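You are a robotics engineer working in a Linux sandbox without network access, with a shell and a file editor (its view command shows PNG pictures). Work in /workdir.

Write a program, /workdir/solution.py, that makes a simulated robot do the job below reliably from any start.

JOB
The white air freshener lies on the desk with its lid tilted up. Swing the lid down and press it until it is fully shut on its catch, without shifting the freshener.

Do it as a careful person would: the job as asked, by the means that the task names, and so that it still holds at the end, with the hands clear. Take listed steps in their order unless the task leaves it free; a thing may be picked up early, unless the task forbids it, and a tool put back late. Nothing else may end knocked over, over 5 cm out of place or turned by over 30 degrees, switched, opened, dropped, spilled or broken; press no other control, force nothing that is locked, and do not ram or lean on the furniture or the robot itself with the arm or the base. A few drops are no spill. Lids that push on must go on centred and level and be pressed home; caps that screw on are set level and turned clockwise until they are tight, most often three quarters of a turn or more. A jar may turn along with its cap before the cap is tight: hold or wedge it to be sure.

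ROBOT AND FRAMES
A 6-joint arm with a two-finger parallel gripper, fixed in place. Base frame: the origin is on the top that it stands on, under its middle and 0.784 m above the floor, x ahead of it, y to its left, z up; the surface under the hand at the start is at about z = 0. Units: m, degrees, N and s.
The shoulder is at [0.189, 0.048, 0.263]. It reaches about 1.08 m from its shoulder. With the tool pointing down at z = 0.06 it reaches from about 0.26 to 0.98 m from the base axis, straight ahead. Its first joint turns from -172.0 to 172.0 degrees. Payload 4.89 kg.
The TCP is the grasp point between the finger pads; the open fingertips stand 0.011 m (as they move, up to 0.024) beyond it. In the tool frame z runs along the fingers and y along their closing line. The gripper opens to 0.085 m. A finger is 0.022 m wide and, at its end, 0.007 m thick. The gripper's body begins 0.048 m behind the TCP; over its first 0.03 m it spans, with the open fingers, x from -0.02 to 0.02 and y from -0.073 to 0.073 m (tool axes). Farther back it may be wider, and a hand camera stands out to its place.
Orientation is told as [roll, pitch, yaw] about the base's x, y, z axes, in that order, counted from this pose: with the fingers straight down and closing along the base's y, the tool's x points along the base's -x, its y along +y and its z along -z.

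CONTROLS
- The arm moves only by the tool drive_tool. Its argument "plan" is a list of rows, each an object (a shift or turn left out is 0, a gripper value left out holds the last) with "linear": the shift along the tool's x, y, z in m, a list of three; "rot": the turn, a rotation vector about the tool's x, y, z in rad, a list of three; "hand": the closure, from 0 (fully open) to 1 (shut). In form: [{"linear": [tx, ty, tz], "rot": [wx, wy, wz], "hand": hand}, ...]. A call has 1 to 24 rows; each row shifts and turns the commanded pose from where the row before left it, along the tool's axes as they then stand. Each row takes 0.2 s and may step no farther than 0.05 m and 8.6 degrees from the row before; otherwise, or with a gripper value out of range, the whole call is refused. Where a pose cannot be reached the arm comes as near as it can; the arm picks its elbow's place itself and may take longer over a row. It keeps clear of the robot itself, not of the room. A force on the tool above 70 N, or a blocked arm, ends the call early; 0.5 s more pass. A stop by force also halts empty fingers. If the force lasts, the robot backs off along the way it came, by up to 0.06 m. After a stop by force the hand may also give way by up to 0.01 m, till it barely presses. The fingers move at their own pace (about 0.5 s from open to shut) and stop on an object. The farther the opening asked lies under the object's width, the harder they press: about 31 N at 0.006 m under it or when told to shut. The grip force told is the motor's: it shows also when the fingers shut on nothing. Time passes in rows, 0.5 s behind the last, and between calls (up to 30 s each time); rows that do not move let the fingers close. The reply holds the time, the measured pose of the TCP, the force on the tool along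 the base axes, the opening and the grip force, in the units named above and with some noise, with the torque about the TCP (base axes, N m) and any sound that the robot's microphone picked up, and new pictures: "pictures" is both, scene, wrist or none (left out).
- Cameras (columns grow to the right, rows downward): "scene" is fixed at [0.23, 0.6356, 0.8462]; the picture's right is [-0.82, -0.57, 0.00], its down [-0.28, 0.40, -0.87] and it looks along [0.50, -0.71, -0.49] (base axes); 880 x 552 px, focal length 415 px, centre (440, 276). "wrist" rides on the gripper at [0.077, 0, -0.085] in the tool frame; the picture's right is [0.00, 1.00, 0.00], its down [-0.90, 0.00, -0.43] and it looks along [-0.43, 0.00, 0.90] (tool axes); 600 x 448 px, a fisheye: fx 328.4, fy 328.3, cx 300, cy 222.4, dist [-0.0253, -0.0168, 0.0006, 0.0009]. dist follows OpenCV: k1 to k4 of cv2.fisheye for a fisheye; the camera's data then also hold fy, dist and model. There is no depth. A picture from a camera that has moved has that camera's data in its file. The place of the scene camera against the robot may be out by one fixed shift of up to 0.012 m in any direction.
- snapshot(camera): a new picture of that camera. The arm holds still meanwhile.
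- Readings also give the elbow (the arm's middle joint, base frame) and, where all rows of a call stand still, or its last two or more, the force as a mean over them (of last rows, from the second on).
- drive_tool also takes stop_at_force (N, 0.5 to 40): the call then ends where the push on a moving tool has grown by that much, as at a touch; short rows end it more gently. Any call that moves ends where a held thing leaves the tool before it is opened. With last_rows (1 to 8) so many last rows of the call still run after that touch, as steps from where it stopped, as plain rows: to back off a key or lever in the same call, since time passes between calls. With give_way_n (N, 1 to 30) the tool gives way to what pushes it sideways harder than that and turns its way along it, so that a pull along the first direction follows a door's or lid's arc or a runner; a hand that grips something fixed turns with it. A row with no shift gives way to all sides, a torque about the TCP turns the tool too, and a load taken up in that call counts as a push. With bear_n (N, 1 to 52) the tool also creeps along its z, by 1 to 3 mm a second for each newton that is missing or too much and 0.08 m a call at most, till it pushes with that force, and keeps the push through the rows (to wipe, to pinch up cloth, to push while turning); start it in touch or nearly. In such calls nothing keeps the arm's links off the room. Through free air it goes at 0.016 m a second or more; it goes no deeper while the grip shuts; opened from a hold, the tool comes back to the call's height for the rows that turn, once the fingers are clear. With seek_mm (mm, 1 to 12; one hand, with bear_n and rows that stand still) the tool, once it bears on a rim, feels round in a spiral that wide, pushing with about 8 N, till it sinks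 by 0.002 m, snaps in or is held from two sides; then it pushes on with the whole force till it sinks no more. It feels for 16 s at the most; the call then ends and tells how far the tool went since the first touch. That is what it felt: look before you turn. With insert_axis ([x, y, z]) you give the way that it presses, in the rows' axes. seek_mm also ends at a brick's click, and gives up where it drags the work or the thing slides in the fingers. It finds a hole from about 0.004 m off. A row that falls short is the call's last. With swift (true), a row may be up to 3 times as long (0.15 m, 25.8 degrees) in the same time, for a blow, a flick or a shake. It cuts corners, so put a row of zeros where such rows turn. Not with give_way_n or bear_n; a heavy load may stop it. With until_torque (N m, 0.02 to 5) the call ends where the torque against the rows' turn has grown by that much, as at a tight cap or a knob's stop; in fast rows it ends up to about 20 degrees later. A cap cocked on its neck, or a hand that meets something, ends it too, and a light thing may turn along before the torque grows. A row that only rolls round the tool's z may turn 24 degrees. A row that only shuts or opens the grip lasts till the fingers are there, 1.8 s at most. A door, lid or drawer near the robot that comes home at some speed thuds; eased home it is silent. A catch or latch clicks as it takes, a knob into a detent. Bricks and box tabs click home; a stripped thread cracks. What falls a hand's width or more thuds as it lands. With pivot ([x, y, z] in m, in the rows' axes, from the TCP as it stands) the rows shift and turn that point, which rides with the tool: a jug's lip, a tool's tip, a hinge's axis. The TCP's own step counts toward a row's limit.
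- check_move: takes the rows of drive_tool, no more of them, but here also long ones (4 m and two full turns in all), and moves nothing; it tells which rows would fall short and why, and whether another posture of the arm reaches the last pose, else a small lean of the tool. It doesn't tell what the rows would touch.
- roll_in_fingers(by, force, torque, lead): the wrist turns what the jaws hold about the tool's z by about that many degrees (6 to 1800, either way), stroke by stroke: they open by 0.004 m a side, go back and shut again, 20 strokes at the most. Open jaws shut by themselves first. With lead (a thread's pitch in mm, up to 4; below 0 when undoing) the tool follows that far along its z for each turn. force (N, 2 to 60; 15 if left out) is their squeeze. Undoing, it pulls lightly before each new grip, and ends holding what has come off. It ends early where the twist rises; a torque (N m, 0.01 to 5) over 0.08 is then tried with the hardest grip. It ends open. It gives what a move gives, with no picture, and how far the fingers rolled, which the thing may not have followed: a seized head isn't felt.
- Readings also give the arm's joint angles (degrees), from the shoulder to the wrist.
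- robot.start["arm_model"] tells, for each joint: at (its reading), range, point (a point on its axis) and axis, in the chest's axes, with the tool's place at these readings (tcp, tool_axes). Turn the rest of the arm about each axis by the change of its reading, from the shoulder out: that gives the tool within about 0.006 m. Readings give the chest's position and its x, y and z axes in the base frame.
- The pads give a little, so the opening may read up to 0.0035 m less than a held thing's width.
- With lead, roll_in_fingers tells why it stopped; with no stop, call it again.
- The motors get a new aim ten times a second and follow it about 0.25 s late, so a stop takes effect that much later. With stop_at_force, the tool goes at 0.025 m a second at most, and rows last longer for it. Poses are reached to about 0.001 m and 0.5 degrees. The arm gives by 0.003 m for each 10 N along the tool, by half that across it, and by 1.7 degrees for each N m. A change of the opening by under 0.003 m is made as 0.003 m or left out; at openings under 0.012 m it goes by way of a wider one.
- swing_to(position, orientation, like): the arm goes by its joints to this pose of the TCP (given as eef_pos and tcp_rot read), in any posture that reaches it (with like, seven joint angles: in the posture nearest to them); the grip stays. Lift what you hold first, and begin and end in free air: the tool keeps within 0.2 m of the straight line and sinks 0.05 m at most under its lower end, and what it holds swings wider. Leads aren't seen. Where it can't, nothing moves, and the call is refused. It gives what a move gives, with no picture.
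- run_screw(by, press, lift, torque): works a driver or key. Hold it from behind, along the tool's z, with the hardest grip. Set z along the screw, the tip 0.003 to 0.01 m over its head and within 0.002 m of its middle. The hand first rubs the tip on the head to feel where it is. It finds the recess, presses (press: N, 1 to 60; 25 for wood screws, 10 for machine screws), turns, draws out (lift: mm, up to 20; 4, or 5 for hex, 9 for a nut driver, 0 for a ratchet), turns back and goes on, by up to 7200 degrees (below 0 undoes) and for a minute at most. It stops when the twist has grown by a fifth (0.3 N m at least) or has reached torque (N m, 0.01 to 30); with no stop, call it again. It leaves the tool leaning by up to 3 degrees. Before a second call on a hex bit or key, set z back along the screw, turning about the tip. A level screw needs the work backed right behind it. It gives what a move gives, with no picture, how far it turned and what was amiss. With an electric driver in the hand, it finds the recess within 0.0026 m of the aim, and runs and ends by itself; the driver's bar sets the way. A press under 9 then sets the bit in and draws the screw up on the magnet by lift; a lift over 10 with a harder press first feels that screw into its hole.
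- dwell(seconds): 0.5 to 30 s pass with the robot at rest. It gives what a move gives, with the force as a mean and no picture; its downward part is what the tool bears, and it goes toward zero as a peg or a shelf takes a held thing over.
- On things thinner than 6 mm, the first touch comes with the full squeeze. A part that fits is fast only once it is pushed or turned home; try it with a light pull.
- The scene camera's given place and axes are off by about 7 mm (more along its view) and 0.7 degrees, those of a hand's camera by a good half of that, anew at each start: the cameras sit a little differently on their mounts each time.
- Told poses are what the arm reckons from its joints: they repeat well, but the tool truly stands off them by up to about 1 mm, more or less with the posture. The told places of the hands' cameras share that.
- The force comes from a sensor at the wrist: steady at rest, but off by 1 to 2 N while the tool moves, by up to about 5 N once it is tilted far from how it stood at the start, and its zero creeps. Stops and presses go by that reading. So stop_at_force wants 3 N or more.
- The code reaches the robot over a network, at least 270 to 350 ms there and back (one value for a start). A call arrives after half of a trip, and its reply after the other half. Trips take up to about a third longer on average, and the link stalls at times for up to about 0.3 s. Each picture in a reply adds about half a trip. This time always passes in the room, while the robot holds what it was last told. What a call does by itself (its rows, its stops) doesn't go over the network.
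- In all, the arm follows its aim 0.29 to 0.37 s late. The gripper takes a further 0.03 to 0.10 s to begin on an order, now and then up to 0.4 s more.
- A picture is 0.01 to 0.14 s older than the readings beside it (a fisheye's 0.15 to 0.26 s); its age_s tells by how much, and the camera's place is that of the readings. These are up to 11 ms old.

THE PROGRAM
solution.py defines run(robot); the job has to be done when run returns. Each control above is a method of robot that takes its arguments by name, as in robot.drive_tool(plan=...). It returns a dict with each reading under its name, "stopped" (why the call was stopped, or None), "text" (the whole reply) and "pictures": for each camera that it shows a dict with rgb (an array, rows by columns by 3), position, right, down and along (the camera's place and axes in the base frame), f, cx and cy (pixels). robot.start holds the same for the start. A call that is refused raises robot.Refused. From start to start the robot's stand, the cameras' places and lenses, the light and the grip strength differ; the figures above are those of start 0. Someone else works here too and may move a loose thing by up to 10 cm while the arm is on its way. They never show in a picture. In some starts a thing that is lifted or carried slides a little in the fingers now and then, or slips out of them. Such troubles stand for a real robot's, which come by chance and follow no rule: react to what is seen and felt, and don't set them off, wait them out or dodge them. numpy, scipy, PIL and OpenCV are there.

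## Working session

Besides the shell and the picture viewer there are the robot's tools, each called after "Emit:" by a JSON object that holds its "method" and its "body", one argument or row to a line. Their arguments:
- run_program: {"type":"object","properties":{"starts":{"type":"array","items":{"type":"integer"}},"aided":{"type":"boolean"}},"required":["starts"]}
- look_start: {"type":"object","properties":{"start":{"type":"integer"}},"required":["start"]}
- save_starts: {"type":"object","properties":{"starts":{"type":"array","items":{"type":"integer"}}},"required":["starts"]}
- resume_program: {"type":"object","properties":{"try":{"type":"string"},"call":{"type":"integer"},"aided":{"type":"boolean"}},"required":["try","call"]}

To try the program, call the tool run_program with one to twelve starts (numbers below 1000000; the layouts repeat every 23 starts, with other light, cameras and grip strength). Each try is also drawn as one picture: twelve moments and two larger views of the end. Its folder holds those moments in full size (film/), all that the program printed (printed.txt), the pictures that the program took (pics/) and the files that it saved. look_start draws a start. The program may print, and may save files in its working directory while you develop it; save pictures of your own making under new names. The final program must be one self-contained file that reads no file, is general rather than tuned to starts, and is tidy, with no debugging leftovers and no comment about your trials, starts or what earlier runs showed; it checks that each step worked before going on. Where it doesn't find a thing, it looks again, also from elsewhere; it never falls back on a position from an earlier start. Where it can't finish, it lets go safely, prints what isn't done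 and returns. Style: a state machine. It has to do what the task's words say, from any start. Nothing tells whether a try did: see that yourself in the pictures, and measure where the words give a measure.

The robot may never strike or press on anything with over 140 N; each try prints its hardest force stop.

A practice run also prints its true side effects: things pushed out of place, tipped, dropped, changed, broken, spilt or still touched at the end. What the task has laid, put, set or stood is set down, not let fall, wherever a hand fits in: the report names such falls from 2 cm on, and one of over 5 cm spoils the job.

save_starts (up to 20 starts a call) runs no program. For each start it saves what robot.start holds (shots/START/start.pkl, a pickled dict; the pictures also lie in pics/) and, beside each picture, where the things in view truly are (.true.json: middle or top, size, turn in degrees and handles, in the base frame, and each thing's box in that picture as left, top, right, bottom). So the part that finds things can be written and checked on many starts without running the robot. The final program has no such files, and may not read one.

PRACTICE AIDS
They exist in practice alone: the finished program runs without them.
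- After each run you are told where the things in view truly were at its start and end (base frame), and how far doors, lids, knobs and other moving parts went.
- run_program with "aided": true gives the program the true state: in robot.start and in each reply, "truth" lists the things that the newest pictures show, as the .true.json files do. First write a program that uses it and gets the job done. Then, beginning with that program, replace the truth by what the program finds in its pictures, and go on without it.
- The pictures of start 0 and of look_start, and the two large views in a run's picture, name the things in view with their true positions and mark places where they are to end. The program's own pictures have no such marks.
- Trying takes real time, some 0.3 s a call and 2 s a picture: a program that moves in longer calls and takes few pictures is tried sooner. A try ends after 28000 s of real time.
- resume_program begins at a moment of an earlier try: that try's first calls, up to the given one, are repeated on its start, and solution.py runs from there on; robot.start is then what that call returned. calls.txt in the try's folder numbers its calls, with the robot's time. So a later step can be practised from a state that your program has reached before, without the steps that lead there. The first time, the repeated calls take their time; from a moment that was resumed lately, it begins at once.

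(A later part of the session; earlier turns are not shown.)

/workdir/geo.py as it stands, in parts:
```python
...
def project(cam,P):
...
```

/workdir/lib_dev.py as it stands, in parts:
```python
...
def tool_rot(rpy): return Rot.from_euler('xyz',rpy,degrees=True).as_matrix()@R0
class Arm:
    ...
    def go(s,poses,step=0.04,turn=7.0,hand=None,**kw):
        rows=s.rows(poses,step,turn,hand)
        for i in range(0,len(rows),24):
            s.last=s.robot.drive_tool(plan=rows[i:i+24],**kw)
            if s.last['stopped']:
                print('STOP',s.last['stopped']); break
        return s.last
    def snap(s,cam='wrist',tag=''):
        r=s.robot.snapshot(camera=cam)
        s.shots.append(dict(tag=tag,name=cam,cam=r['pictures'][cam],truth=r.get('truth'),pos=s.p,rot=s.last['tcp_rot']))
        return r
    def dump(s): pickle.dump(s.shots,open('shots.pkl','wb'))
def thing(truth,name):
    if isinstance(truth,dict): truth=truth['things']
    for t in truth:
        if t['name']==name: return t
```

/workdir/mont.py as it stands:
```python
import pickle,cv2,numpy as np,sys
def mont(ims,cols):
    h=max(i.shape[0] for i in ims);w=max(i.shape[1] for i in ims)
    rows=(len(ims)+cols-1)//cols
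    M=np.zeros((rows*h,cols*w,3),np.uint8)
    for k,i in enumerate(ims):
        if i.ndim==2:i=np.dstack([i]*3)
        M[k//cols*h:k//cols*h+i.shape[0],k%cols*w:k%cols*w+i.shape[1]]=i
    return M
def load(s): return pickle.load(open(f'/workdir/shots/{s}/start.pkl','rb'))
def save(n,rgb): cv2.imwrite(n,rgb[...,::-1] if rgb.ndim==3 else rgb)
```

Emit:
{"method": "run_program", "body": {
  "starts": [25],
  "aided": true
}}

```text
start 25: the program ran to its end; ended at 78 s after 70 calls; force stops 0; side effects: none; picture: runs/004_start25/film.png
truly, at the start (base frame, m): air freshener lid middle [0.473, -0.03, 0.163], turned to 92.0 degrees (shut 0.0, open 92.0); toy zebra middle [0.84, 0.101, 0.429], turned -162.0 degrees; refill can middle [0.526, -0.06, 0.03], turned -121.0 degrees; air freshener middle [0.545, -0.07, 0.034], turned -121.0 degrees; battery middle [0.603, -0.106, 0.027], turned 149.0 degrees; battery middle [0.62, -0.116, 0.027], turned 149.0 degrees; gold candle middle [0.496, -0.217, 0.025], turned -126.0 degrees; lid middle [0.852, 0.018, 0.21], turned -125.0 degrees; small spray bottle trigger middle [0.786, 0.171, 0.18], turned to -0.0 degrees (shut 0.0, open 20.0)
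truly, at the end (base frame, m): air freshener lid middle [0.547, -0.072, 0.054], turned to -0.0 degrees (shut 0.0, open 92.0); air freshener middle [0.545, -0.07, 0.034], turned -121.0 degrees; lid middle [0.852, 0.018, 0.21], turned -125.0 degrees; toy zebra middle [0.84, 0.101, 0.429], turned -162.0 degrees; gold candle middle [0.496, -0.217, 0.025], turned -126.0 degrees; small spray bottle trigger middle [0.786, 0.171, 0.18], turned to -0.0 degrees (shut 0.0, open 20.0); small spray bottle middle [0.778, 0.142, 0.112], turned -105.0 degrees; water bottle middle [0.852, 0.018, 0.107], turned -125.0 degrees
truly, parts that move: air freshener lid turns from 0 (shut) to 92 (open) degrees: 92 at the start, -0 to 92 on the way, -0 at the end; small spray bottle trigger turns from 0 (shut) to 20 (open) degrees: -0 at the start, -0 to -0 on the way, -0 at the end; socket switch turns from -6 (shut) to 6 (open) degrees: -6 at the start, -6 to -6 on the way, -6 at the end; air freshener press arm slides from 0 (shut) to 4 (open) mm: -0 at the start, -0 to -0 on the way, -0 at the end
0.023, 0.068], [-0.51, -0.86, -0.02]) None []
down5 47.4 [0.5959, -0.1015, 0.1006] [0.2, 0.3, 0.5] [-0.03, 0.03, 0.03] None | (1.8, [0.465, -0.023, 0.068], [-0.51, -0.86, -0.02]) None []
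down6 49.6 [0.5962, -0.1014, 0.0985] [0.5, 0.0, 0.0] [0.01, 0.07, 0.02] None | (1.8, [0.465, -0.023, 0.068], [-0.51, -0.86, -0.02]) None []
down7 51.8 [0.5961, -0.1014, 0.0966] [0.3, 0.1, 0.3] [-0.02, 0.03, 0.03] None | (1.8, [0.465, -0.023, 0.068], [-0.51, -0.86, -0.02]) None []
down8 54.1 [0.5962, -0.1015, 0.0947] [0.1, 0.1, 0.3] [-0.02, 0.01, 0.02] None | (1.8, [0.465, -0.023, 0.068], [-0.51, -0.86, -0.02]) None []
down9 56.3 [0.596, -0.1014, 0.0934] [-0.3, 0.0, 2.9] [0.02, 0.02, 0.02] None | (1.6, [0.465, -0.023, 0.068], [-0.51, -0.86, -0.02]) None []
down10 58.5 [0.596, -0.1014, 0.0904] [0.6, 0.1, 0.9] [-0.03, 0.04, 0.02] None | (0.3, [0.465, -0.023, 0.068], [-0.51, -0.86, -0.02]) None ['heard: click']
down11 60.8 [0.596, -0.1014, 0.0894] [-0.3, 0.2, 3.5] [0.02, 0.06, 0.02] None | (-0.0, [0.465, -0.023, 0.068], [-0.51, -0.86, -0.02]) None []
down12 63.0 [0.5962, -0.1014, 0.0892] [-1.4, 0.7, 8.1] [0.06, 0.11, 0.02] None | (-0.0, [0.465, -0.023, 0.068], [-0.51, -0.86, -0.02]) None []
down13 65.3 [0.5965, -0.1015, 0.089] [-2.3, 1.3, 13.2] [0.07, 0.18, 0.03] None | (-0.0, [0.466, -0.023, 0.068], [-0.51, -0.86, -0.02]) None []
down14 67.6 [0.5969, -0.1012, 0.089] [-0.9, 0.4, 15.3] [0.09, 0.2, 0.02] None | (-0.0, [0.466, -0.023, 0.068], [-0.51, -0.86, -0.02]) None []
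down15 69.8 [0.5969, -0.1014, 0.0889] [-2.6, 1.3, 22.6] [0.13, 0.3, 0.02] None | (-0.0, [0.466, -0.023, 0.068], [-0.51, -0.86, -0.02]) None []
time: 69.8
eef_pos: [0.5969, -0.1014, 0.0889]
tcp_rot: [0.0, 0.3, -30.8]
force: [-2.6, 1.3, 22.6]
mean force: [-2.52, 1.42, 22.25]
ft_torque: [0.13, 0.3, 0.02]
finger_gap: 0.0
grip_force: 30.0
joint angles: [-24.9, 26.9, 0.0, 115.6, 142.2, 90.0, 5.9]
elbow: [0.2373, -0.0749, 0.6418]
joints allow a turn about the tool's z of: [170.0, -180.0]
chest position: [-0.0001, -0.0002, 0.2631]
chest axes: [[1.0, 0.0, 0.0004], [0.0, 1.0, -0.0001], [-0.0004, 0.0001, 1.0]]
up 72.0 [0.5954, -0.1011, 0.1] [0.1, 0.3, -0.3] [-0.05, 0.01, -0.01] None | (-0.0, [0.466, -0.023, 0.068], [-0.51, -0.86, -0.02]) None []
up 74.1 [0.5949, -0.1008, 0.2003] [-0.1, 0.2, -0.2] [-0.04, -0.01, 0.0] None | (-0.0, [0.466, -0.023, 0.068], [-0.51, -0.86, -0.02]) None []
up 76.5 [0.5515, -0.0746, 0.3586] [-0.1, 0.1, 0.1] [-0.01, -0.02, 0.0] None | (-0.0, [0.466, -0.023, 0.068], [-0.51, -0.86, -0.02]) None []
```

```bash
cd /workdir; head -22 runs/004_start25/printed.txt | cut -c1-190; python3 -c "
from mont import *
S=pickle.load(open('runs/004_start25/shots.pkl','rb'))
print([(i,s['tag']) for i,s in enumerate(S)])
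save('v/a.png',mont([S[i]['cam']['rgb'] for i in [0,1,4,7,10,24,32,33,34]],3))
"
```

```text
above 1.8 [0.4235, -0.002, 0.3798] [0.0, 0.1, 0.5] [0.0, 0.0, 0.02] None | (92.0, [0.465, -0.023, 0.068], [-0.51, -0.86, -0.02]) None []
behind 4.3 [0.4226, -0.002, 0.2561] [-0.2, 0.0, 0.4] [0.0, -0.04, 0.01] None | (92.0, [0.465, -0.023, 0.068], [-0.51, -0.86, -0.02]) None []
th95 6.5 [0.4409, -0.0121, 0.2557] [0.1, 0.2, 0.4] [-0.03, 0.01, 0.01] None | (92.0, [0.465, -0.023, 0.068], [-0.51, -0.86, -0.02]) None []
th92 8.4 [0.4498, -0.017, 0.2576] [-0.3, 0.5, 0.5] [-0.08, -0.04, 0.0] None | (92.0, [0.465, -0.023, 0.068], [-0.51, -0.86, -0.02]) None []
th88 10.2 [0.4586, -0.0233, 0.2567] [0.3, 0.5, 0.3] [-0.09, 0.05, 0.01] None | (90.4, [0.465, -0.023, 0.068], [-0.51, -0.86, -0.02]) None []
th80 12.4 [0.4781, -0.0349, 0.2545] [0.0, 0.4, 0.1] [-0.07, 0.0, 0.02] None | (54.6, [0.465, -0.023, 0.068], [-0.51, -0.86, -0.02]) None []
th70 14.9 [0.5024, -0.0491, 0.2463] [0.1, 0.4, 0.2] [-0.07, 0.02, 0.02] None | (1.8, [0.465, -0.023, 0.068], [-0.51, -0.86, -0.02]) None []
th60 17.7 [0.5254, -0.0618, 0.2348] [0.2, 0.6, 0.6] [-0.08, 0.04, 0.0] None | (1.8, [0.465, -0.023, 0.068], [-0.51, -0.86, -0.02]) None []
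th50 20.1 [0.5455, -0.0742, 0.2186] [-0.1, 0.0, 0.1] [0.0, -0.01, 0.01] None | (1.8, [0.465, -0.023, 0.068], [-0.51, -0.86, -0.02]) None []
th40 22.5 [0.563, -0.0831, 0.1979] [-0.1, 0.4, 0.3] [-0.06, -0.02, 0.02] None | (1.8, [0.465, -0.023, 0.068], [-0.51, -0.86, -0.02]) None []
th30 25.0 [0.5777, -0.0919, 0.1753] [0.1, 0.3, 0.2] [-0.05, 0.01, 0.02] None | (1.8, [0.465, -0.023, 0.068], [-0.51, -0.86, -0.02]) None []
th20 27.4 [0.5883, -0.0974, 0.1479] [0.4, 0.7, 0.4] [-0.1, 0.05, 0.03] None | (1.8, [0.465, -0.023, 0.068], [-0.51, -0.86, -0.02]) None []
th15 29.4 [0.5927, -0.0991, 0.1351] [-0.4, 0.1, 0.7] [-0.02, -0.06, 0.02] None | (1.8, [0.465, -0.023, 0.068], [-0.51, -0.86, -0.02]) None []
th10 31.5 [0.595, -0.1008, 0.1202] [0.2, 0.4, 0.1] [-0.06, 0.04, 0.02] None | (1.8, [0.465, -0.023, 0.068], [-0.51, -0.86, -0.02]) None []
th7 33.4 [0.5959, -0.1014, 0.1127] [-0.3, 0.8, 0.3] [-0.12, -0.04, 0.02] None | (1.8, [0.465, -0.023, 0.068], [-0.51, -0.86, -0.02]) None []
down0 36.1 [0.5959, -0.1014, 0.1106] [0.1, 0.0, 0.5] [0.0, 0.02, 0.03] None | (1.8, [0.465, -0.023, 0.068], [-0.51, -0.86, -0.02]) None []
down1 38.4 [0.596, -0.1015, 0.1088] [0.2, 0.3, 0.5] [-0.06, 0.03, 0.02] None | (1.8, [0.465, -0.023, 0.068], [-0.51, -0.86, -0.02]) None []
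down2 40.7 [0.5961, -0.1013, 0.1067] [0.1, 0.0, 0.3] [-0.01, 0.01, 0.03] None | (1.8, [0.465, -0.023, 0.068], [-0.51, -0.86, -0.02]) None []
down3 42.9 [0.596, -0.1014, 0.1046] [0.1, 0.2, 0.4] [-0.04, 0.02, 0.03] None | (1.8, [0.465, -0.023, 0.068], [-0.51, -0.86, -0.02]) None []
down4 45.1 [0.596, -0.1015, 0.1027] [0.2, 0.4, 0.4] [-0.06, 0.03, 0.03] None | (1.8, [0.465, -0.023, 0.068], [-0.51, -0.86, -0.02]) None []
down5 47.4 [0.5959, -0.1015, 0.1006] [0.2, 0.3, 0.5] [-0.03, 0.03, 0.03] None | (1.8, [0.465, -0.023, 0.068], [-0.51, -0.86, -0.02]) None []
down6 49.6 [0.5962, -0.1014, 0.0985] [0.5, 0.0, 0.0] [0.01, 0.07, 0.02] None | (1.8, [0.465, -0.023, 0.068], [-0.51, -0.86, -0.02]) None []
[(0, 'above'), (1, 'behind'), (2, 'th95'), (3, 'th92'), (4, 'th88'), (5, 'th80'), (6, 'th70'), (7, 'th60'), (8, 'th50'), (9, 'th40'), (10, 'th30'), (11, 'th20'), (12, 'th15'), (13, 'th10'), (14, 'th7'), (15, ''), (16, 'down0'), (17, 'down1'), (18, 'down2'), (19, 'down3'), (20, 'down4'), (21, 'down5'), (22, 'down6'), (23, 'down7'), (24, 'down8'), (25, 'down9'), (26, 'down10'), (27, 'down11'), (28, 'down12'), (29, 'down13'), (30, 'down14'), (31, 'down15'), (32, 'up'), (33, 'up'), (34, 'up'), (35, '')]
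```

View /workdir/v/a.png

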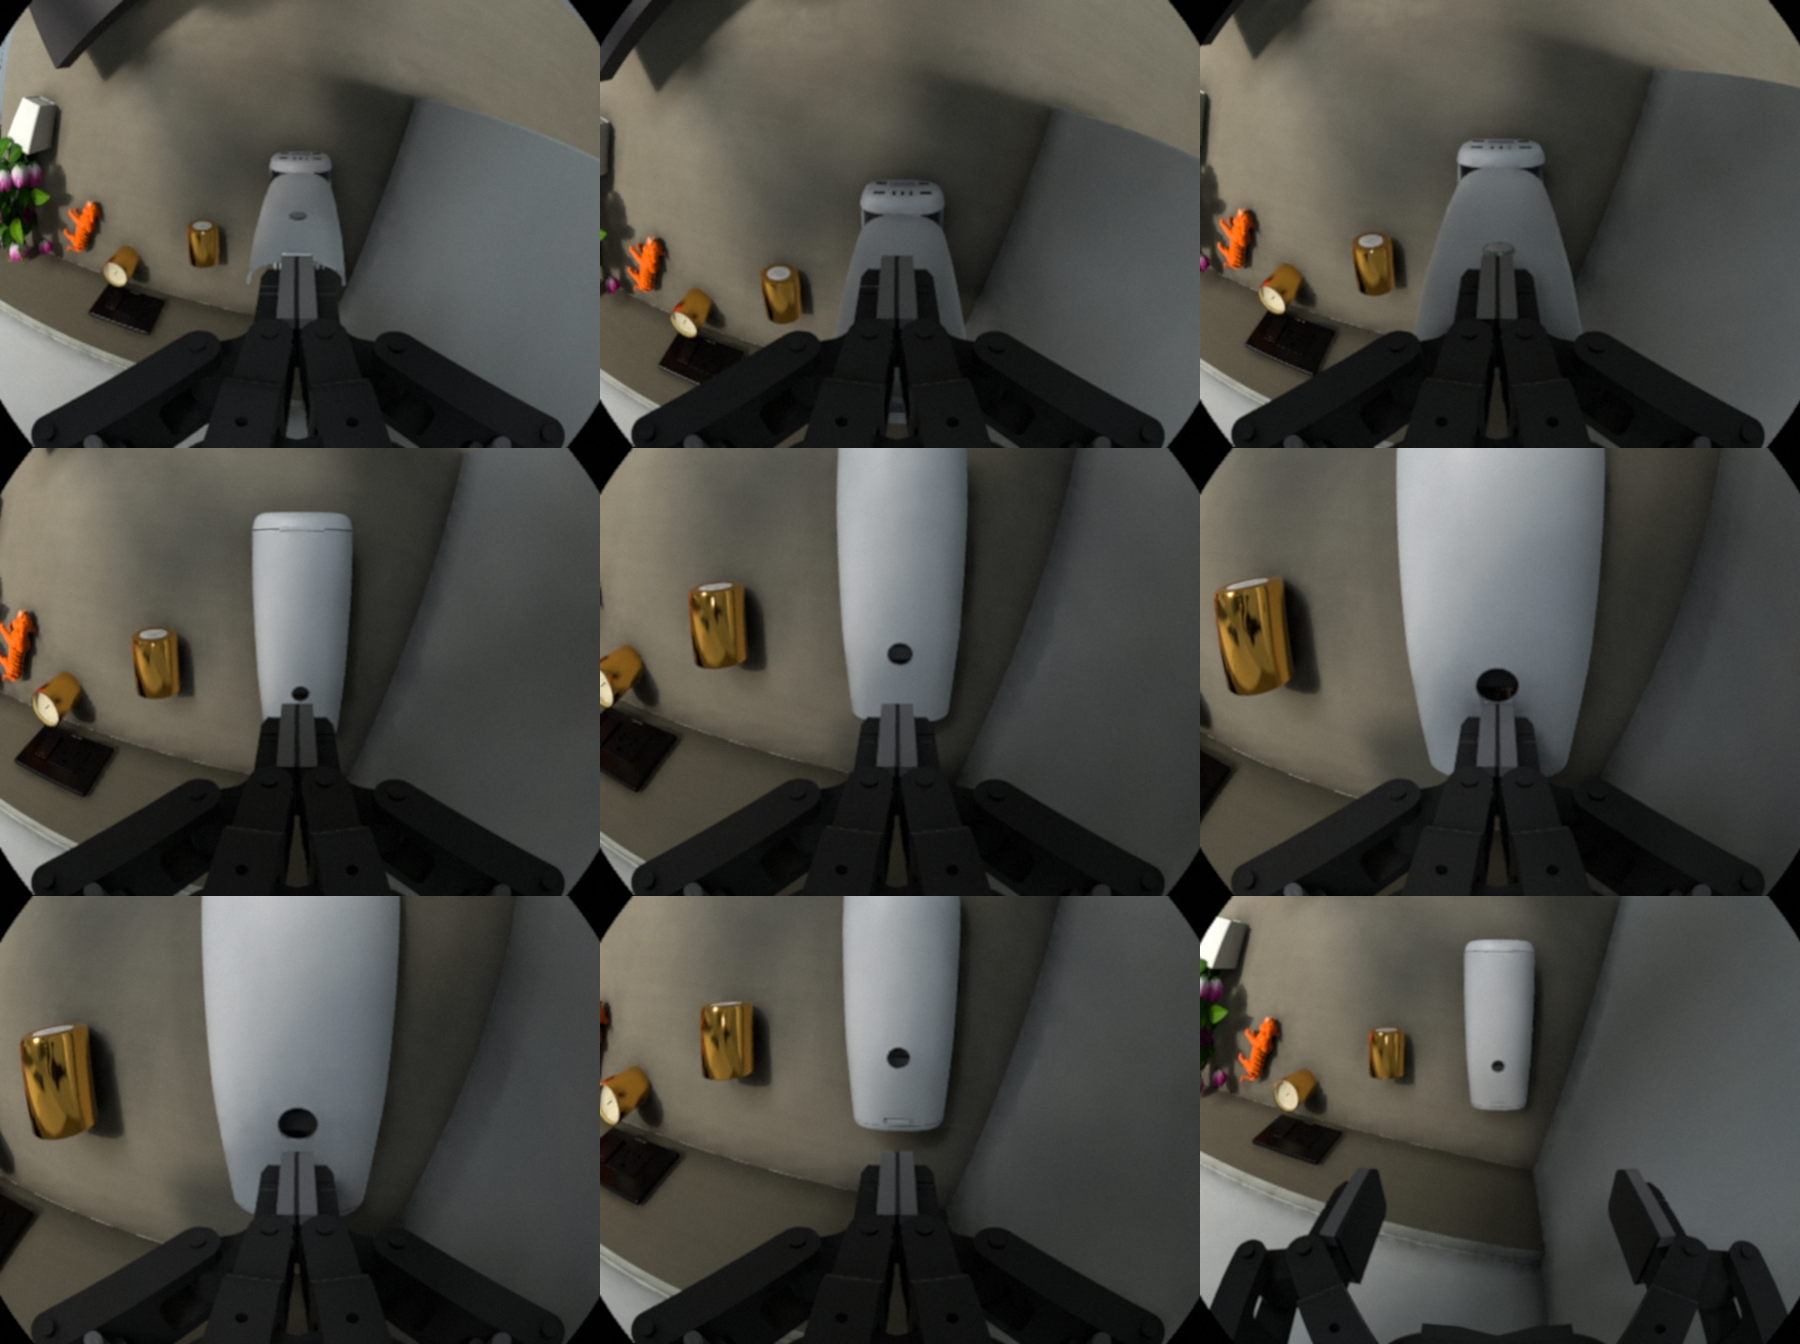

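View /workdir/runs/004_start25/film.png

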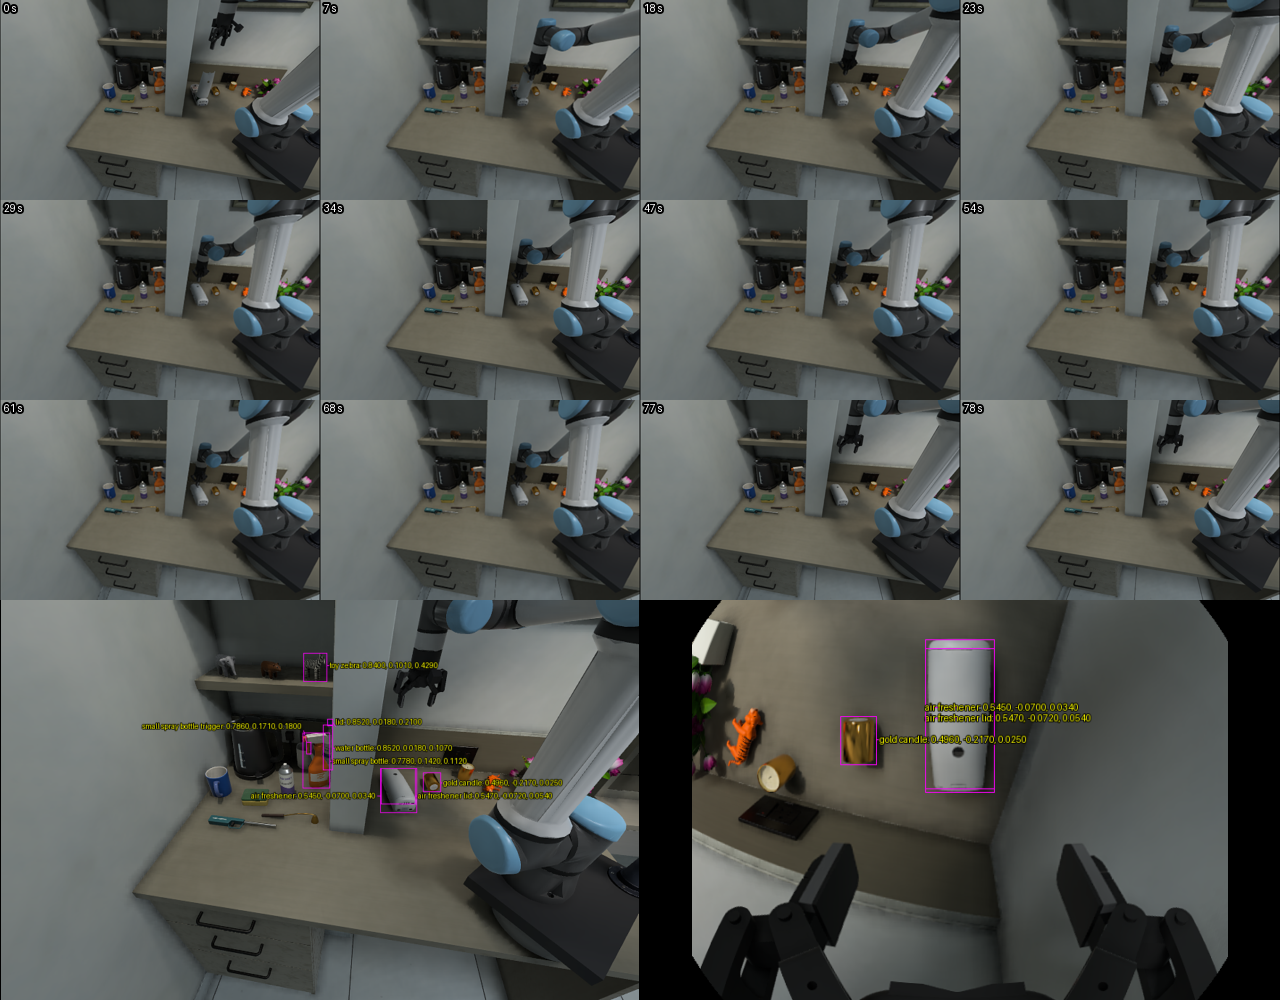

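```bash
cd /workdir; head -20 runs/004_start25/calls.txt | cut -c1-200; cat lib_dev.py > solution.py; cat >> solution.py <<'E'
def run(robot):
    arm=Arm(robot)
    lid=thing(robot.start['truth'],'air freshener lid')
    P=np.array(lid['pivot']); ax=np.array(lid['axis'])
    U=np.array([-ax[1],ax[0],0]);U/=np.linalg.norm(U);Z=np.array([0,0,1.]);V=np.cross(Z,U)
    yaw=np.degrees(np.arctan2(U[1],U[0])); R=tool_rot([0,0,yaw])
    def tcp(th,r=0.165,n=0.0):
        t=np.radians(th)
        tip=P+r*(np.cos(t)*U+np.sin(t)*Z)+n*(-np.sin(t)*U+np.cos(t)*Z)
        return tip-0.011*U+0.024*Z-V*0.02*(tip[2]-P[2])
    def log(tag):
        rep=arm.last
        x=arm.snap(tag=tag); t=x['truth']
        l=thing(t,'air freshener lid')
        print(tag,rep['time'],rep['eef_pos'],rep['force'],rep['stopped'],'|',l and (l['now'],l['pivot']), [s for s in (rep['text']+'\n'+x['text']).split('\n') if 'heard' in s],rep.get('heard'))
    s=tcp(92,n=0.03)
    arm.go([(np.array([s[0],s[1],.38]),R)],hand=1.0); log('above')
    arm.go([(s,R)],step=.03); log('behind')
    for th in [92,89,87,86,85,84,83,82,81,80]:
        arm.go([(tcp(th),R)],step=.003); log(f'th{th}')
        if thing(arm.shots[-1]['truth'],'air freshener lid')['now']<th-3: break
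    for k in range(8): log('wait')
    arm.last=robot.dwell(seconds=1); log('dwell')
    arm.go([(tcp(50),R),(tcp(30),R),(tcp(8,r=.175),R)]); log('low')
    arm.go([(arm.p-.04*Z,R)],step=.002,stop_at_force=3); log('touch')
    print(arm.last['text'])
    arm.go([(arm.p-.02*Z,R)],step=.001,stop_at_force=8); log('press')
    print(arm.last['text'])
    arm.go([(arm.p+.02*Z,R)],step=.006); log('up')
    arm.go([(arm.p-.03*Z,R)],step=.002,stop_at_force=3); log('touch')
    print(arm.last['text'])
    arm.go([(arm.p+.1*Z,R)]); log('up')
    arm.dump()
E
```

```text
1 1.8 s drive_tool
2 2.1 s snapshot
3 4.3 s drive_tool
4 4.6 s snapshot
5 6.5 s drive_tool
6 6.9 s snapshot
7 8.4 s drive_tool
8 8.7 s snapshot
9 10.2 s drive_tool
10 10.5 s snapshot
11 12.4 s drive_tool
12 12.8 s snapshot
13 14.9 s drive_tool
14 15.2 s snapshot
15 17.7 s drive_tool
16 18.0 s snapshot
17 20.1 s drive_tool
18 20.4 s snapshot
19 22.5 s drive_tool
20 22.8 s snapshot
```

Emit:
{"method": "run_program", "body": {
  "starts": [24],
  "aided": true
}}

```text
start 24: the program ran to its end; ended at 51 s after 46 calls; force stops 0; side effects: none; picture: runs/005_start24/film.png
truly, at the start (base frame, m): air freshener lid middle [0.437, -0.065, 0.163], turned to 92.0 degrees (shut 0.0, open 92.0); refill can middle [0.491, -0.096, 0.03], turned -121.0 degrees; air freshener middle [0.51, -0.105, 0.034], turned -121.0 degrees; battery middle [0.568, -0.141, 0.027], turned 149.0 degrees; battery middle [0.584, -0.151, 0.027], turned 149.0 degrees; toy zebra middle [0.805, 0.066, 0.429], turned -162.0 degrees; gold candle middle [0.46, -0.252, 0.025], turned -126.0 degrees; lid middle [0.817, -0.018, 0.21], turned -125.0 degrees; small spray bottle trigger middle [0.75, 0.136, 0.18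], turned to -0.0 degrees (shut 0.0, open 20.0)
truly, at the end (base frame, m): air freshener lid middle [0.512, -0.107, 0.054], turned to -0.0 degrees (shut 0.0, open 92.0); air freshener press arm middle [0.555, -0.132, 0.025], slid to -0.0 (shut 0.0, open 0.004); air freshener middle [0.51, -0.105, 0.034], turned -121.0 degrees; refill can middle [0.491, -0.096, 0.03], turned -121.0 degrees; gold candle middle [0.46, -0.252, 0.025], turned -126.0 degrees; lid middle [0.817, -0.018, 0.21], turned -125.0 degrees; water bottle middle [0.817, -0.018, 0.107], turned -125.0 degrees; small spray bottle middle [0.742, 0.106, 0.112], turned -105.0 degrees; small spray bottle trigger middle [0.75, 0.136, 0.18], turned to -0.0 degrees (shut 0.0, open 20.0); socket switch middle [0.455, -0.451, 0.07], turned to -6.0 degrees (shut -6.0, open 6.0); gold candle middle [0.417, -0.414, 0.031], turned -115.0 degrees; toy zebra middle [0.805, 0.066, 0.429], turned -162.0 degrees; mug middle [0.87, 0.064, 0.048], turned 175.0 degrees; toy tiger middle [0.318, -0.458, 0.017], turned 114.0 degrees; refill can middle [0.757, 0.233, 0.071], turned -125.0 degrees
truly, parts that move: air freshener lid turns from 0 (shut) to 92 (open) degrees: 92 at the start, -0 to 92 on the way, -0 at the end; small spray bottle trigger turns from 0 (shut) to 20 (open) degrees: -0 at the start, -0 to -0 on the way, -0 at the end; socket switch turns from -6 (shut) to 6 (open) degrees: -6 at the start, -6 to -6 on the way, -6 at the end; air freshener press arm slides from 0 (shut) to 4 (open) mm: -0 at the start, -0 to -0 on the way, -0 at the end
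18.9, 143.9, 90.0, 0.3]
elbow: [0.2181, -0.085, 0.6482]
joints allow a turn about the tool's z of: [170.0, -170.0]
chest position: [0.0001, -0.0001, 0.263]
chest axes: [[1.0, 0.0, 0.0], [0.0, 1.0, 0.0], [0.0, 0.0, 1.0]]
heard: click
stopped in row 16: the force on the tool changed by as much as was asked; the commanded pose now lies on the row's line, as far along as the tool got
STOP stopped in row 9: the force on the tool changed by as much as was asked; the commanded pose now lies on the row's line, as far along as the tool got
press 41.6 [0.5691, -0.1426, 0.0871] [0.0, 0.0, 1.4] stopped in row 9: the force on the tool changed by as much as was asked; the commanded pose now lies on the row's line, as far along as the tool got | (-0.0, [0.43, -0.059, 0.068]) [] None
time: 41.6
eef_pos: [0.5691, -0.1426, 0.0871]
tcp_rot: [0.0, -0.1, -30.7]
force: [0.0, 0.0, 1.4]
ft_torque: [-0.02, -0.03, -0.01]
finger_gap: 0.0
grip_force: 28.5
joint angles: [-30.3, 25.4, 0.0, 118.9, 144.3, 90.0, 0.3]
elbow: [0.2209, -0.086, 0.6471]
joints allow a turn about the tool's z of: [170.0, -170.0]
chest position: [0.0001, -0.0001, 0.263]
chest axes: [[1.0, 0.0, 0.0], [0.0, 1.0, 0.0], [0.0, 0.0, 1.0]]
stopped in row 9: the force on the tool changed by as much as was asked; the commanded pose now lies on the row's line, as far along as the tool got
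up 43.9 [0.5686, -0.1426, 0.1067] [-0.3, 0.0, -0.2] None | (-0.0, [0.43, -0.059, 0.068]) [] None
STOP stopped in row 12: the force on the tool changed by as much as was asked; the commanded pose now lies on the row's line, as far along as the tool got
touch 47.8 [0.5688, -0.1433, 0.0871] [0.9, -0.4, 1.5] stopped in row 12: the force on the tool changed by as much as was asked; the commanded pose now lies on the row's line, as far along as the tool got | (-0.0, [0.43, -0.059, 0.068]) [] None
time: 47.8
eef_pos: [0.5688, -0.1433, 0.0871]
tcp_rot: [-0.1, 0.4, -30.7]
force: [0.9, -0.4, 1.5]
ft_torque: [0.01, 0.08, 0.0]
finger_gap: 0.0
grip_force: 28.5
joint angles: [-30.3, 25.5, 0.0, 118.6, 143.6, 90.1, 0.3]
elbow: [0.221, -0.0859, 0.6469]
joints allow a turn about the tool's z of: [170.0, -170.0]
chest position: [0.0001, -0.0001, 0.263]
chest axes: [[1.0, 0.0, 0.0], [0.0, 1.0, 0.0], [0.0, 0.0, 1.0]]
stopped in row 12: the force on the tool changed by as much as was asked; the commanded pose now lies on the row's line, as far along as the tool got
up 50.0 [0.5674, -0.1424, 0.187] [0.1, -0.1, 0.4] None | (-0.0, [0.43, -0.059, 0.068]) [] None
```

```bash
cd /workdir; head -36 runs/005_start24/printed.txt | cut -c1-170
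```

```text
above 1.9 [0.3881, -0.0381, 0.3799] [0.6, -0.2, 0.4] None | (92.0, [0.43, -0.059, 0.068]) [] None
behind 4.3 [0.3885, -0.0375, 0.2562] [0.0, -0.1, 0.9] None | (92.0, [0.43, -0.059, 0.068]) [] None
th92 7.9 [0.4134, -0.0541, 0.2567] [-0.4, -0.1, 0.2] None | (92.0, [0.43, -0.059, 0.068]) [] None
th89 10.0 [0.4211, -0.0568, 0.2577] [-0.5, 0.2, -0.1] None | (91.5, [0.43, -0.059, 0.068]) [] None
th87 12.0 [0.4268, -0.0609, 0.2566] [-0.3, 0.5, 0.3] None | (89.0, [0.43, -0.059, 0.068]) [] None
th86 13.7 [0.4288, -0.0627, 0.2566] [-0.3, 0.0, 0.3] None | (88.3, [0.43, -0.059, 0.068]) [] None
th85 15.4 [0.4309, -0.0637, 0.2564] [0.0, 0.2, 0.4] None | (87.3, [0.43, -0.059, 0.068]) [] None
th84 17.3 [0.4336, -0.0649, 0.2566] [-0.5, 0.2, 0.3] None | (86.4, [0.43, -0.059, 0.068]) [] None
th83 19.2 [0.4361, -0.0659, 0.2557] [0.0, 0.2, 0.1] None | (85.4, [0.43, -0.059, 0.068]) [] None
th82 21.1 [0.4387, -0.0681, 0.2548] [-0.1, 0.3, 0.1] None | (84.2, [0.43, -0.059, 0.068]) [] None
th81 22.9 [0.441, -0.0688, 0.2546] [0.0, 0.4, 0.3] None | (83.3, [0.43, -0.059, 0.068]) [] None
th80 24.8 [0.4439, -0.071, 0.2543] [-0.2, 0.2, 0.6] None | (1.8, [0.43, -0.059, 0.068]) [] None
wait 24.8 [0.4439, -0.071, 0.2543] [-0.2, 0.2, 0.6] None | (1.8, [0.43, -0.059, 0.068]) [] None
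wait 24.8 [0.4439, -0.071, 0.2543] [-0.2, 0.2, 0.6] None | (1.8, [0.43, -0.059, 0.068]) [] None
wait 24.8 [0.4439, -0.071, 0.2543] [-0.2, 0.2, 0.6] None | (1.8, [0.43, -0.059, 0.068]) [] None
wait 24.8 [0.4439, -0.071, 0.2543] [-0.2, 0.2, 0.6] None | (1.8, [0.43, -0.059, 0.068]) [] None
wait 24.8 [0.4439, -0.071, 0.2543] [-0.2, 0.2, 0.6] None | (1.8, [0.43, -0.059, 0.068]) [] None
wait 24.8 [0.4439, -0.071, 0.2543] [-0.2, 0.2, 0.6] None | (1.8, [0.43, -0.059, 0.068]) [] None
wait 24.8 [0.4439, -0.071, 0.2543] [-0.2, 0.2, 0.6] None | (1.8, [0.43, -0.059, 0.068]) [] None
wait 24.8 [0.4439, -0.071, 0.2543] [-0.2, 0.2, 0.6] None | (1.8, [0.43, -0.059, 0.068]) [] None
dwell 31.1 [0.4439, -0.071, 0.2544] [-0.2, 0.4, 0.5] None | (1.8, [0.43, -0.059, 0.068]) [] None
low 34.0 [0.5684, -0.1425, 0.1166] [0.1, -0.1, 0.5] None | (1.8, [0.43, -0.059, 0.068]) [] None
STOP stopped in row 16: the force on the tool changed by as much as was asked; the commanded pose now lies on the row's line, as far along as the tool got
touch 38.6 [0.5687, -0.1422, 0.0896] [0.2, 0.3, 0.3] stopped in row 16: the force on the tool changed by as much as was asked; the commanded pose now lies on the row's li
time: 38.6
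eef_pos: [0.5687, -0.1422, 0.0896]
tcp_rot: [0.0, -0.1, -30.7]
force: [0.2, 0.3, 0.3]
ft_torque: [-0.05, 0.05, -0.01]
finger_gap: 0.0
grip_force: 28.5
joint angles: [-30.3, 25.0, 0.0, 118.9, 143.9, 90.0, 0.3]
elbow: [0.2181, -0.085, 0.6482]
joints allow a turn about the tool's z of: [170.0, -170.0]
chest position: [0.0001, -0.0001, 0.263]
chest axes: [[1.0, 0.0, 0.0], [0.0, 1.0, 0.0], [0.0, 0.0, 1.0]]
```

```bash
cd /workdir; cat > rect.py <<'E'
from mont import *;from geo import *
def frame(truth):
    lid=[t for t in truth if t['name']=='air freshener lid'][0]
    P=np.array(lid['pivot']);P[2]=0
    y=np.radians(-31.0);U=np.array([np.cos(y),np.sin(y),0]);V=np.array([-U[1],U[0],0])
    return P,U,V
def plane(cam,O,A,B,ar,br,res):
    a=np.arange(ar[0],ar[1],res);b=np.arange(br[0],br[1],res)
    G=O+a[None,:,None]*A+b[:,None,None]*B
    uv=project(cam,G).astype(np.float32)
    im=cv2.remap(cam['rgb'],uv[...,0],uv[...,1],cv2.INTER_CUBIC)
    return im
def grid(im,ar,br,res,step=0.02):
    im=im.copy()
    for x in np.arange(np.ceil(ar[0]/step)*step,ar[1],step):
        i=int(round((x-ar[0])/res));im[::4,i]=(255,255,0);cv2.putText(im,'%d'%round(x*1000),(i+2,10),0,.35,(0,255,255))
    for x in np.arange(np.ceil(br[0]/step)*step,br[1],step):
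        i=int(round((x-br[0])/res));im[min(i,im.shape[0]-1),::4]=(255,255,0);cv2.putText(im,'%d'%round(x*1000),(0,i-2),0,.35,(0,255,255))
    return im
def gain(im): return np.clip(im*(230/np.percentile(im,99)),0,255).astype(np.uint8)
Z=np.array([0,0,1.])
E
python3 -c "
from rect import *
S=pickle.load(open('runs/003_start25/shots.pkl','rb'));T=pickle.load(open('runs/004_start25/shots.pkl','rb'))
P,U,V=frame(S[0]['truth'])
ar=(-.04,.22);br=(-.06,.06);r=.0004
ims=[grid(gain(plane(s['cam'],P+z*Z,U,V,ar,br,r)),ar,br,r) for s,z in [(S[2],.036),(S[3],.036),(S[2],.055),(S[6],.055),(T[34],.062),(T[33],.062)]]
save('v/a.png',mont(ims,2))
ar=(-.06,.06);br=(-.28,-.03)
ims=[grid(gain(plane(S[i]['cam'],P+u*U,V,-Z,ar,br,r)),ar,br,r) for i,u in [(12,0),(14,0),(0,0),(4,0)]]+[grid(gain(plane(S[i]['cam'],P+v*V,U,-Z,ar,br,r)),ar,br,r) for i,v in [(4,0),(5,0)]]
save('v/b.png',mont(ims,6))
"
```

```text
(no output)
```

View /workdir/v/a.png

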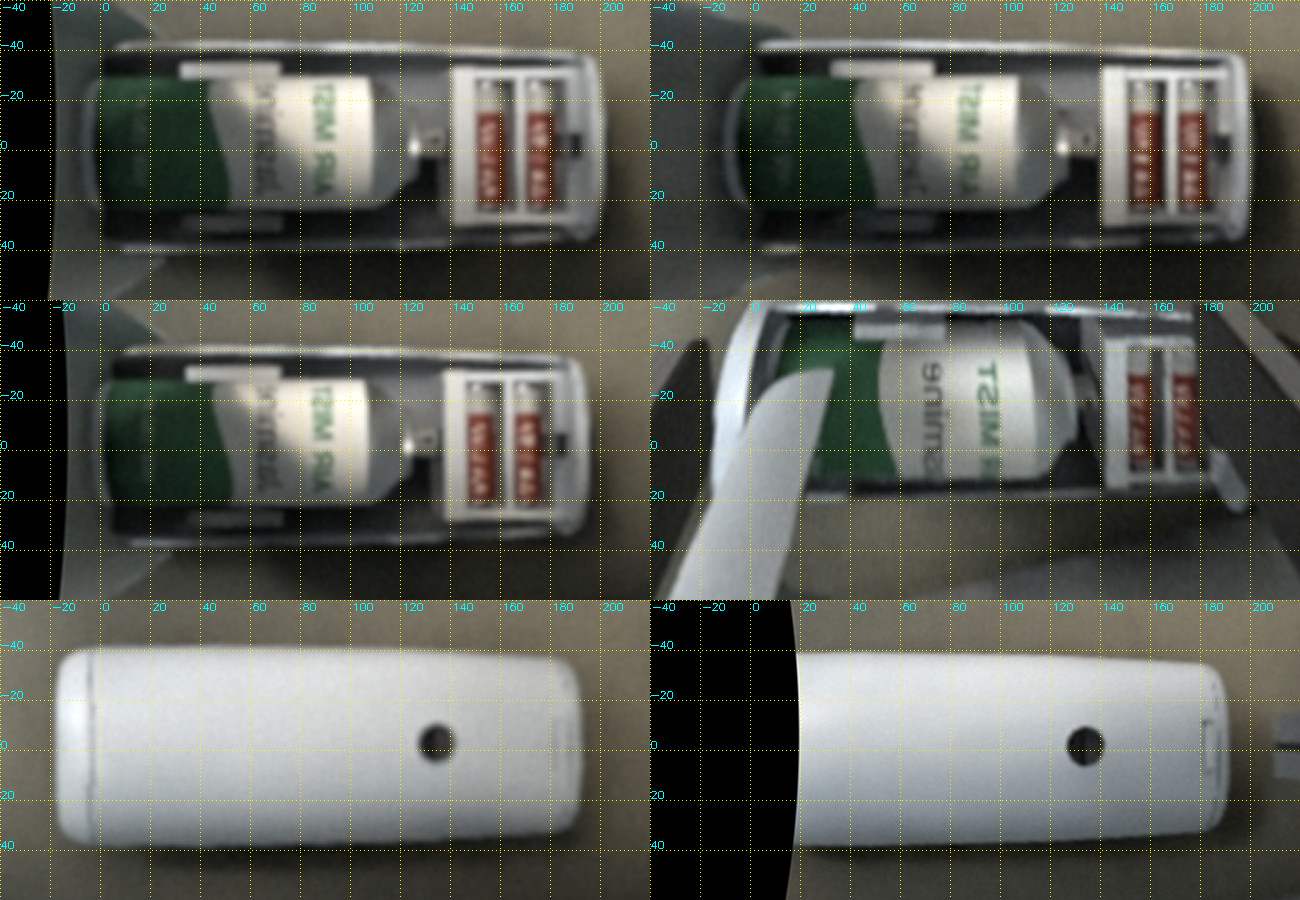

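View /workdir/v/b.png

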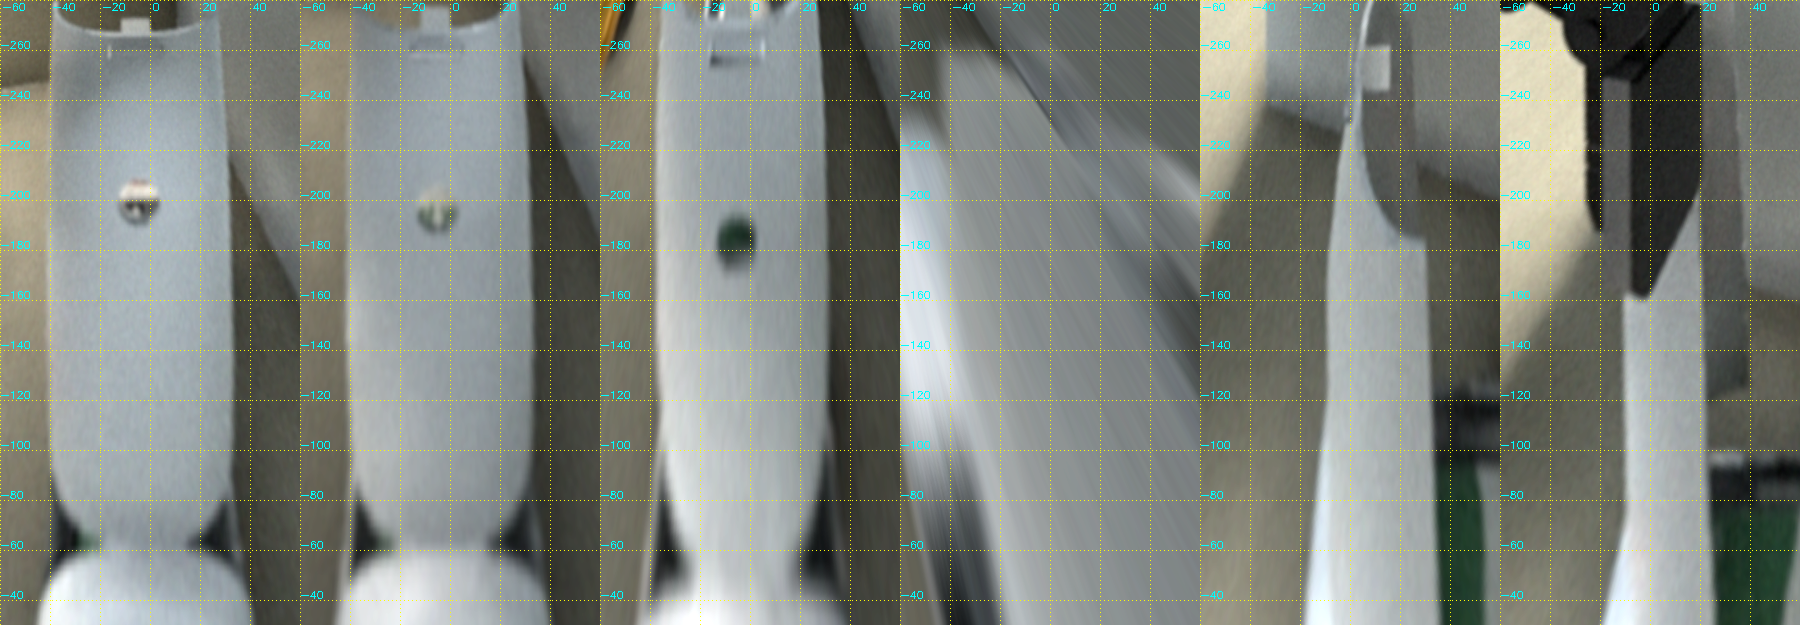

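```bash
cd /workdir; cat lib_dev.py > solution.py; cat >> solution.py <<'E'
def run(robot):
    arm=Arm(robot)
    arm.shots.append(dict(tag='start',name='wrist',cam=robot.start['pictures']['wrist'],truth=robot.start['truth'],pos=arm.p,rot=arm.last['tcp_rot']))
    lid=thing(robot.start['truth'],'air freshener lid')
    P=np.array(lid['pivot']); P[2]=0
    k=int(round(arm.p[2]*1e4))%3
    du=[-.007,0,.007][k]; dv=[.005,-.005][int(round(arm.p[0]*1e4))%2]
    print('error',du,dv)
    yaw=-31.0
    U=np.array([np.cos(np.radians(yaw)),np.sin(np.radians(yaw)),0]);Z=np.array([0,0,1.]);V=np.cross(Z,U)
    P=P+du*U+dv*V
    R=tool_rot([0,0,yaw+90])
    def at(u,v,z): return P+u*U+v*V+z*Z
    def log(tag,pr=True):
        rep=arm.last
        x=arm.snap(tag=tag); t=x['truth']
        l=thing(t,'air freshener lid')
        if pr: print(tag,rep['time'],rep['eef_pos'],rep['finger_gap'],rep['force'],bool(rep['stopped']),'|',l and (l['now'],l['pivot'],l['axis']), [s for s in (rep['text']+'\n'+x['text']).split('\n') if 'heard' in s])
    B=np.array([.06,0,0])
    def ring(b,r=.30,z=.42): return B+np.array([r*np.cos(np.radians(b)),r*np.sin(np.radians(b)),z]),tool_rot([0,0,b])
    b0=np.degrees(np.arctan2(arm.p[1],arm.p[0]-.06))
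    arm.go([(ring(b0)[0],arm.R)])
    def swing(b1):
        b=np.degrees(np.arctan2(arm.p[1],arm.p[0]-.06)); y0=arm.last['tcp_rot'][2]
        n=max(1,int(abs(b1-b)/7))
        arm.go([(ring(b+(b1-b)*i/n)[0],tool_rot([0,0,y0+(b1-y0)*i/n])) for i in range(1,n+1)])
    for b in [-45,-15]:
        swing(b); log('ring%d'%b,False)
    arm.go([(at(.09,0,.34),R)]); log('view')
    arm.go([(at(.0,0,.34),R)]); log('over',False)
    L=.19;H=.068
    def tip(g): return .024-.013*(g/.085)**2
    def pose(th):
        t=np.radians(th)
        g=float(np.interp(th,[45,70],[.085,.045]))
        u=.007+L*np.cos(t)+.016*np.sin(t); z=H+L*np.sin(t)-.010*np.cos(t)-.025
        return at(u-g/2,0,z+tip(g)),g
    p,g=pose(92)
    arm.go([(p,R)],step=.01,hand=1-g/.085); log('astride')
    for grp in [[85,80,75],[70,65,60],[55,50,45],[40,35],[30],[25]]:
        rows=[];p0=arm.p
        for th in grp:
            p,g=pose(th)
            for i in range(3): rows.append({'linear':(arm.R.T@(p-p0)/3).tolist(),'hand':1-g/.085})
            p0=p
        arm.last=robot.drive_tool(plan=rows,stop_at_force=4); log('th%d'%th)
    for i in range(4):
        arm.go([(arm.p+.005*U,R)],step=.002); log('fwd')
    arm.go([(at(.10,0,.30),R)]); log('down_view')
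    arm.go([(at(.17,0,.14),R)],hand=1); log('down_close')
    arm.go([(at(.17,0,.105),R)]); log('down_closer')
    arm.go([(at(.17,0,.07),R)],step=.002,stop_at_force=10); log('press')
    arm.go([(at(.17,0,.14),R)]); log('shut_close')
    arm.go([(at(.15,-.07,.14),R)],hand=0); log('shut_side')
    arm.go([(at(.10,0,.30),R)],hand=0); log('shut_view')
    arm.dump()
E
```

```text
(no output)
```

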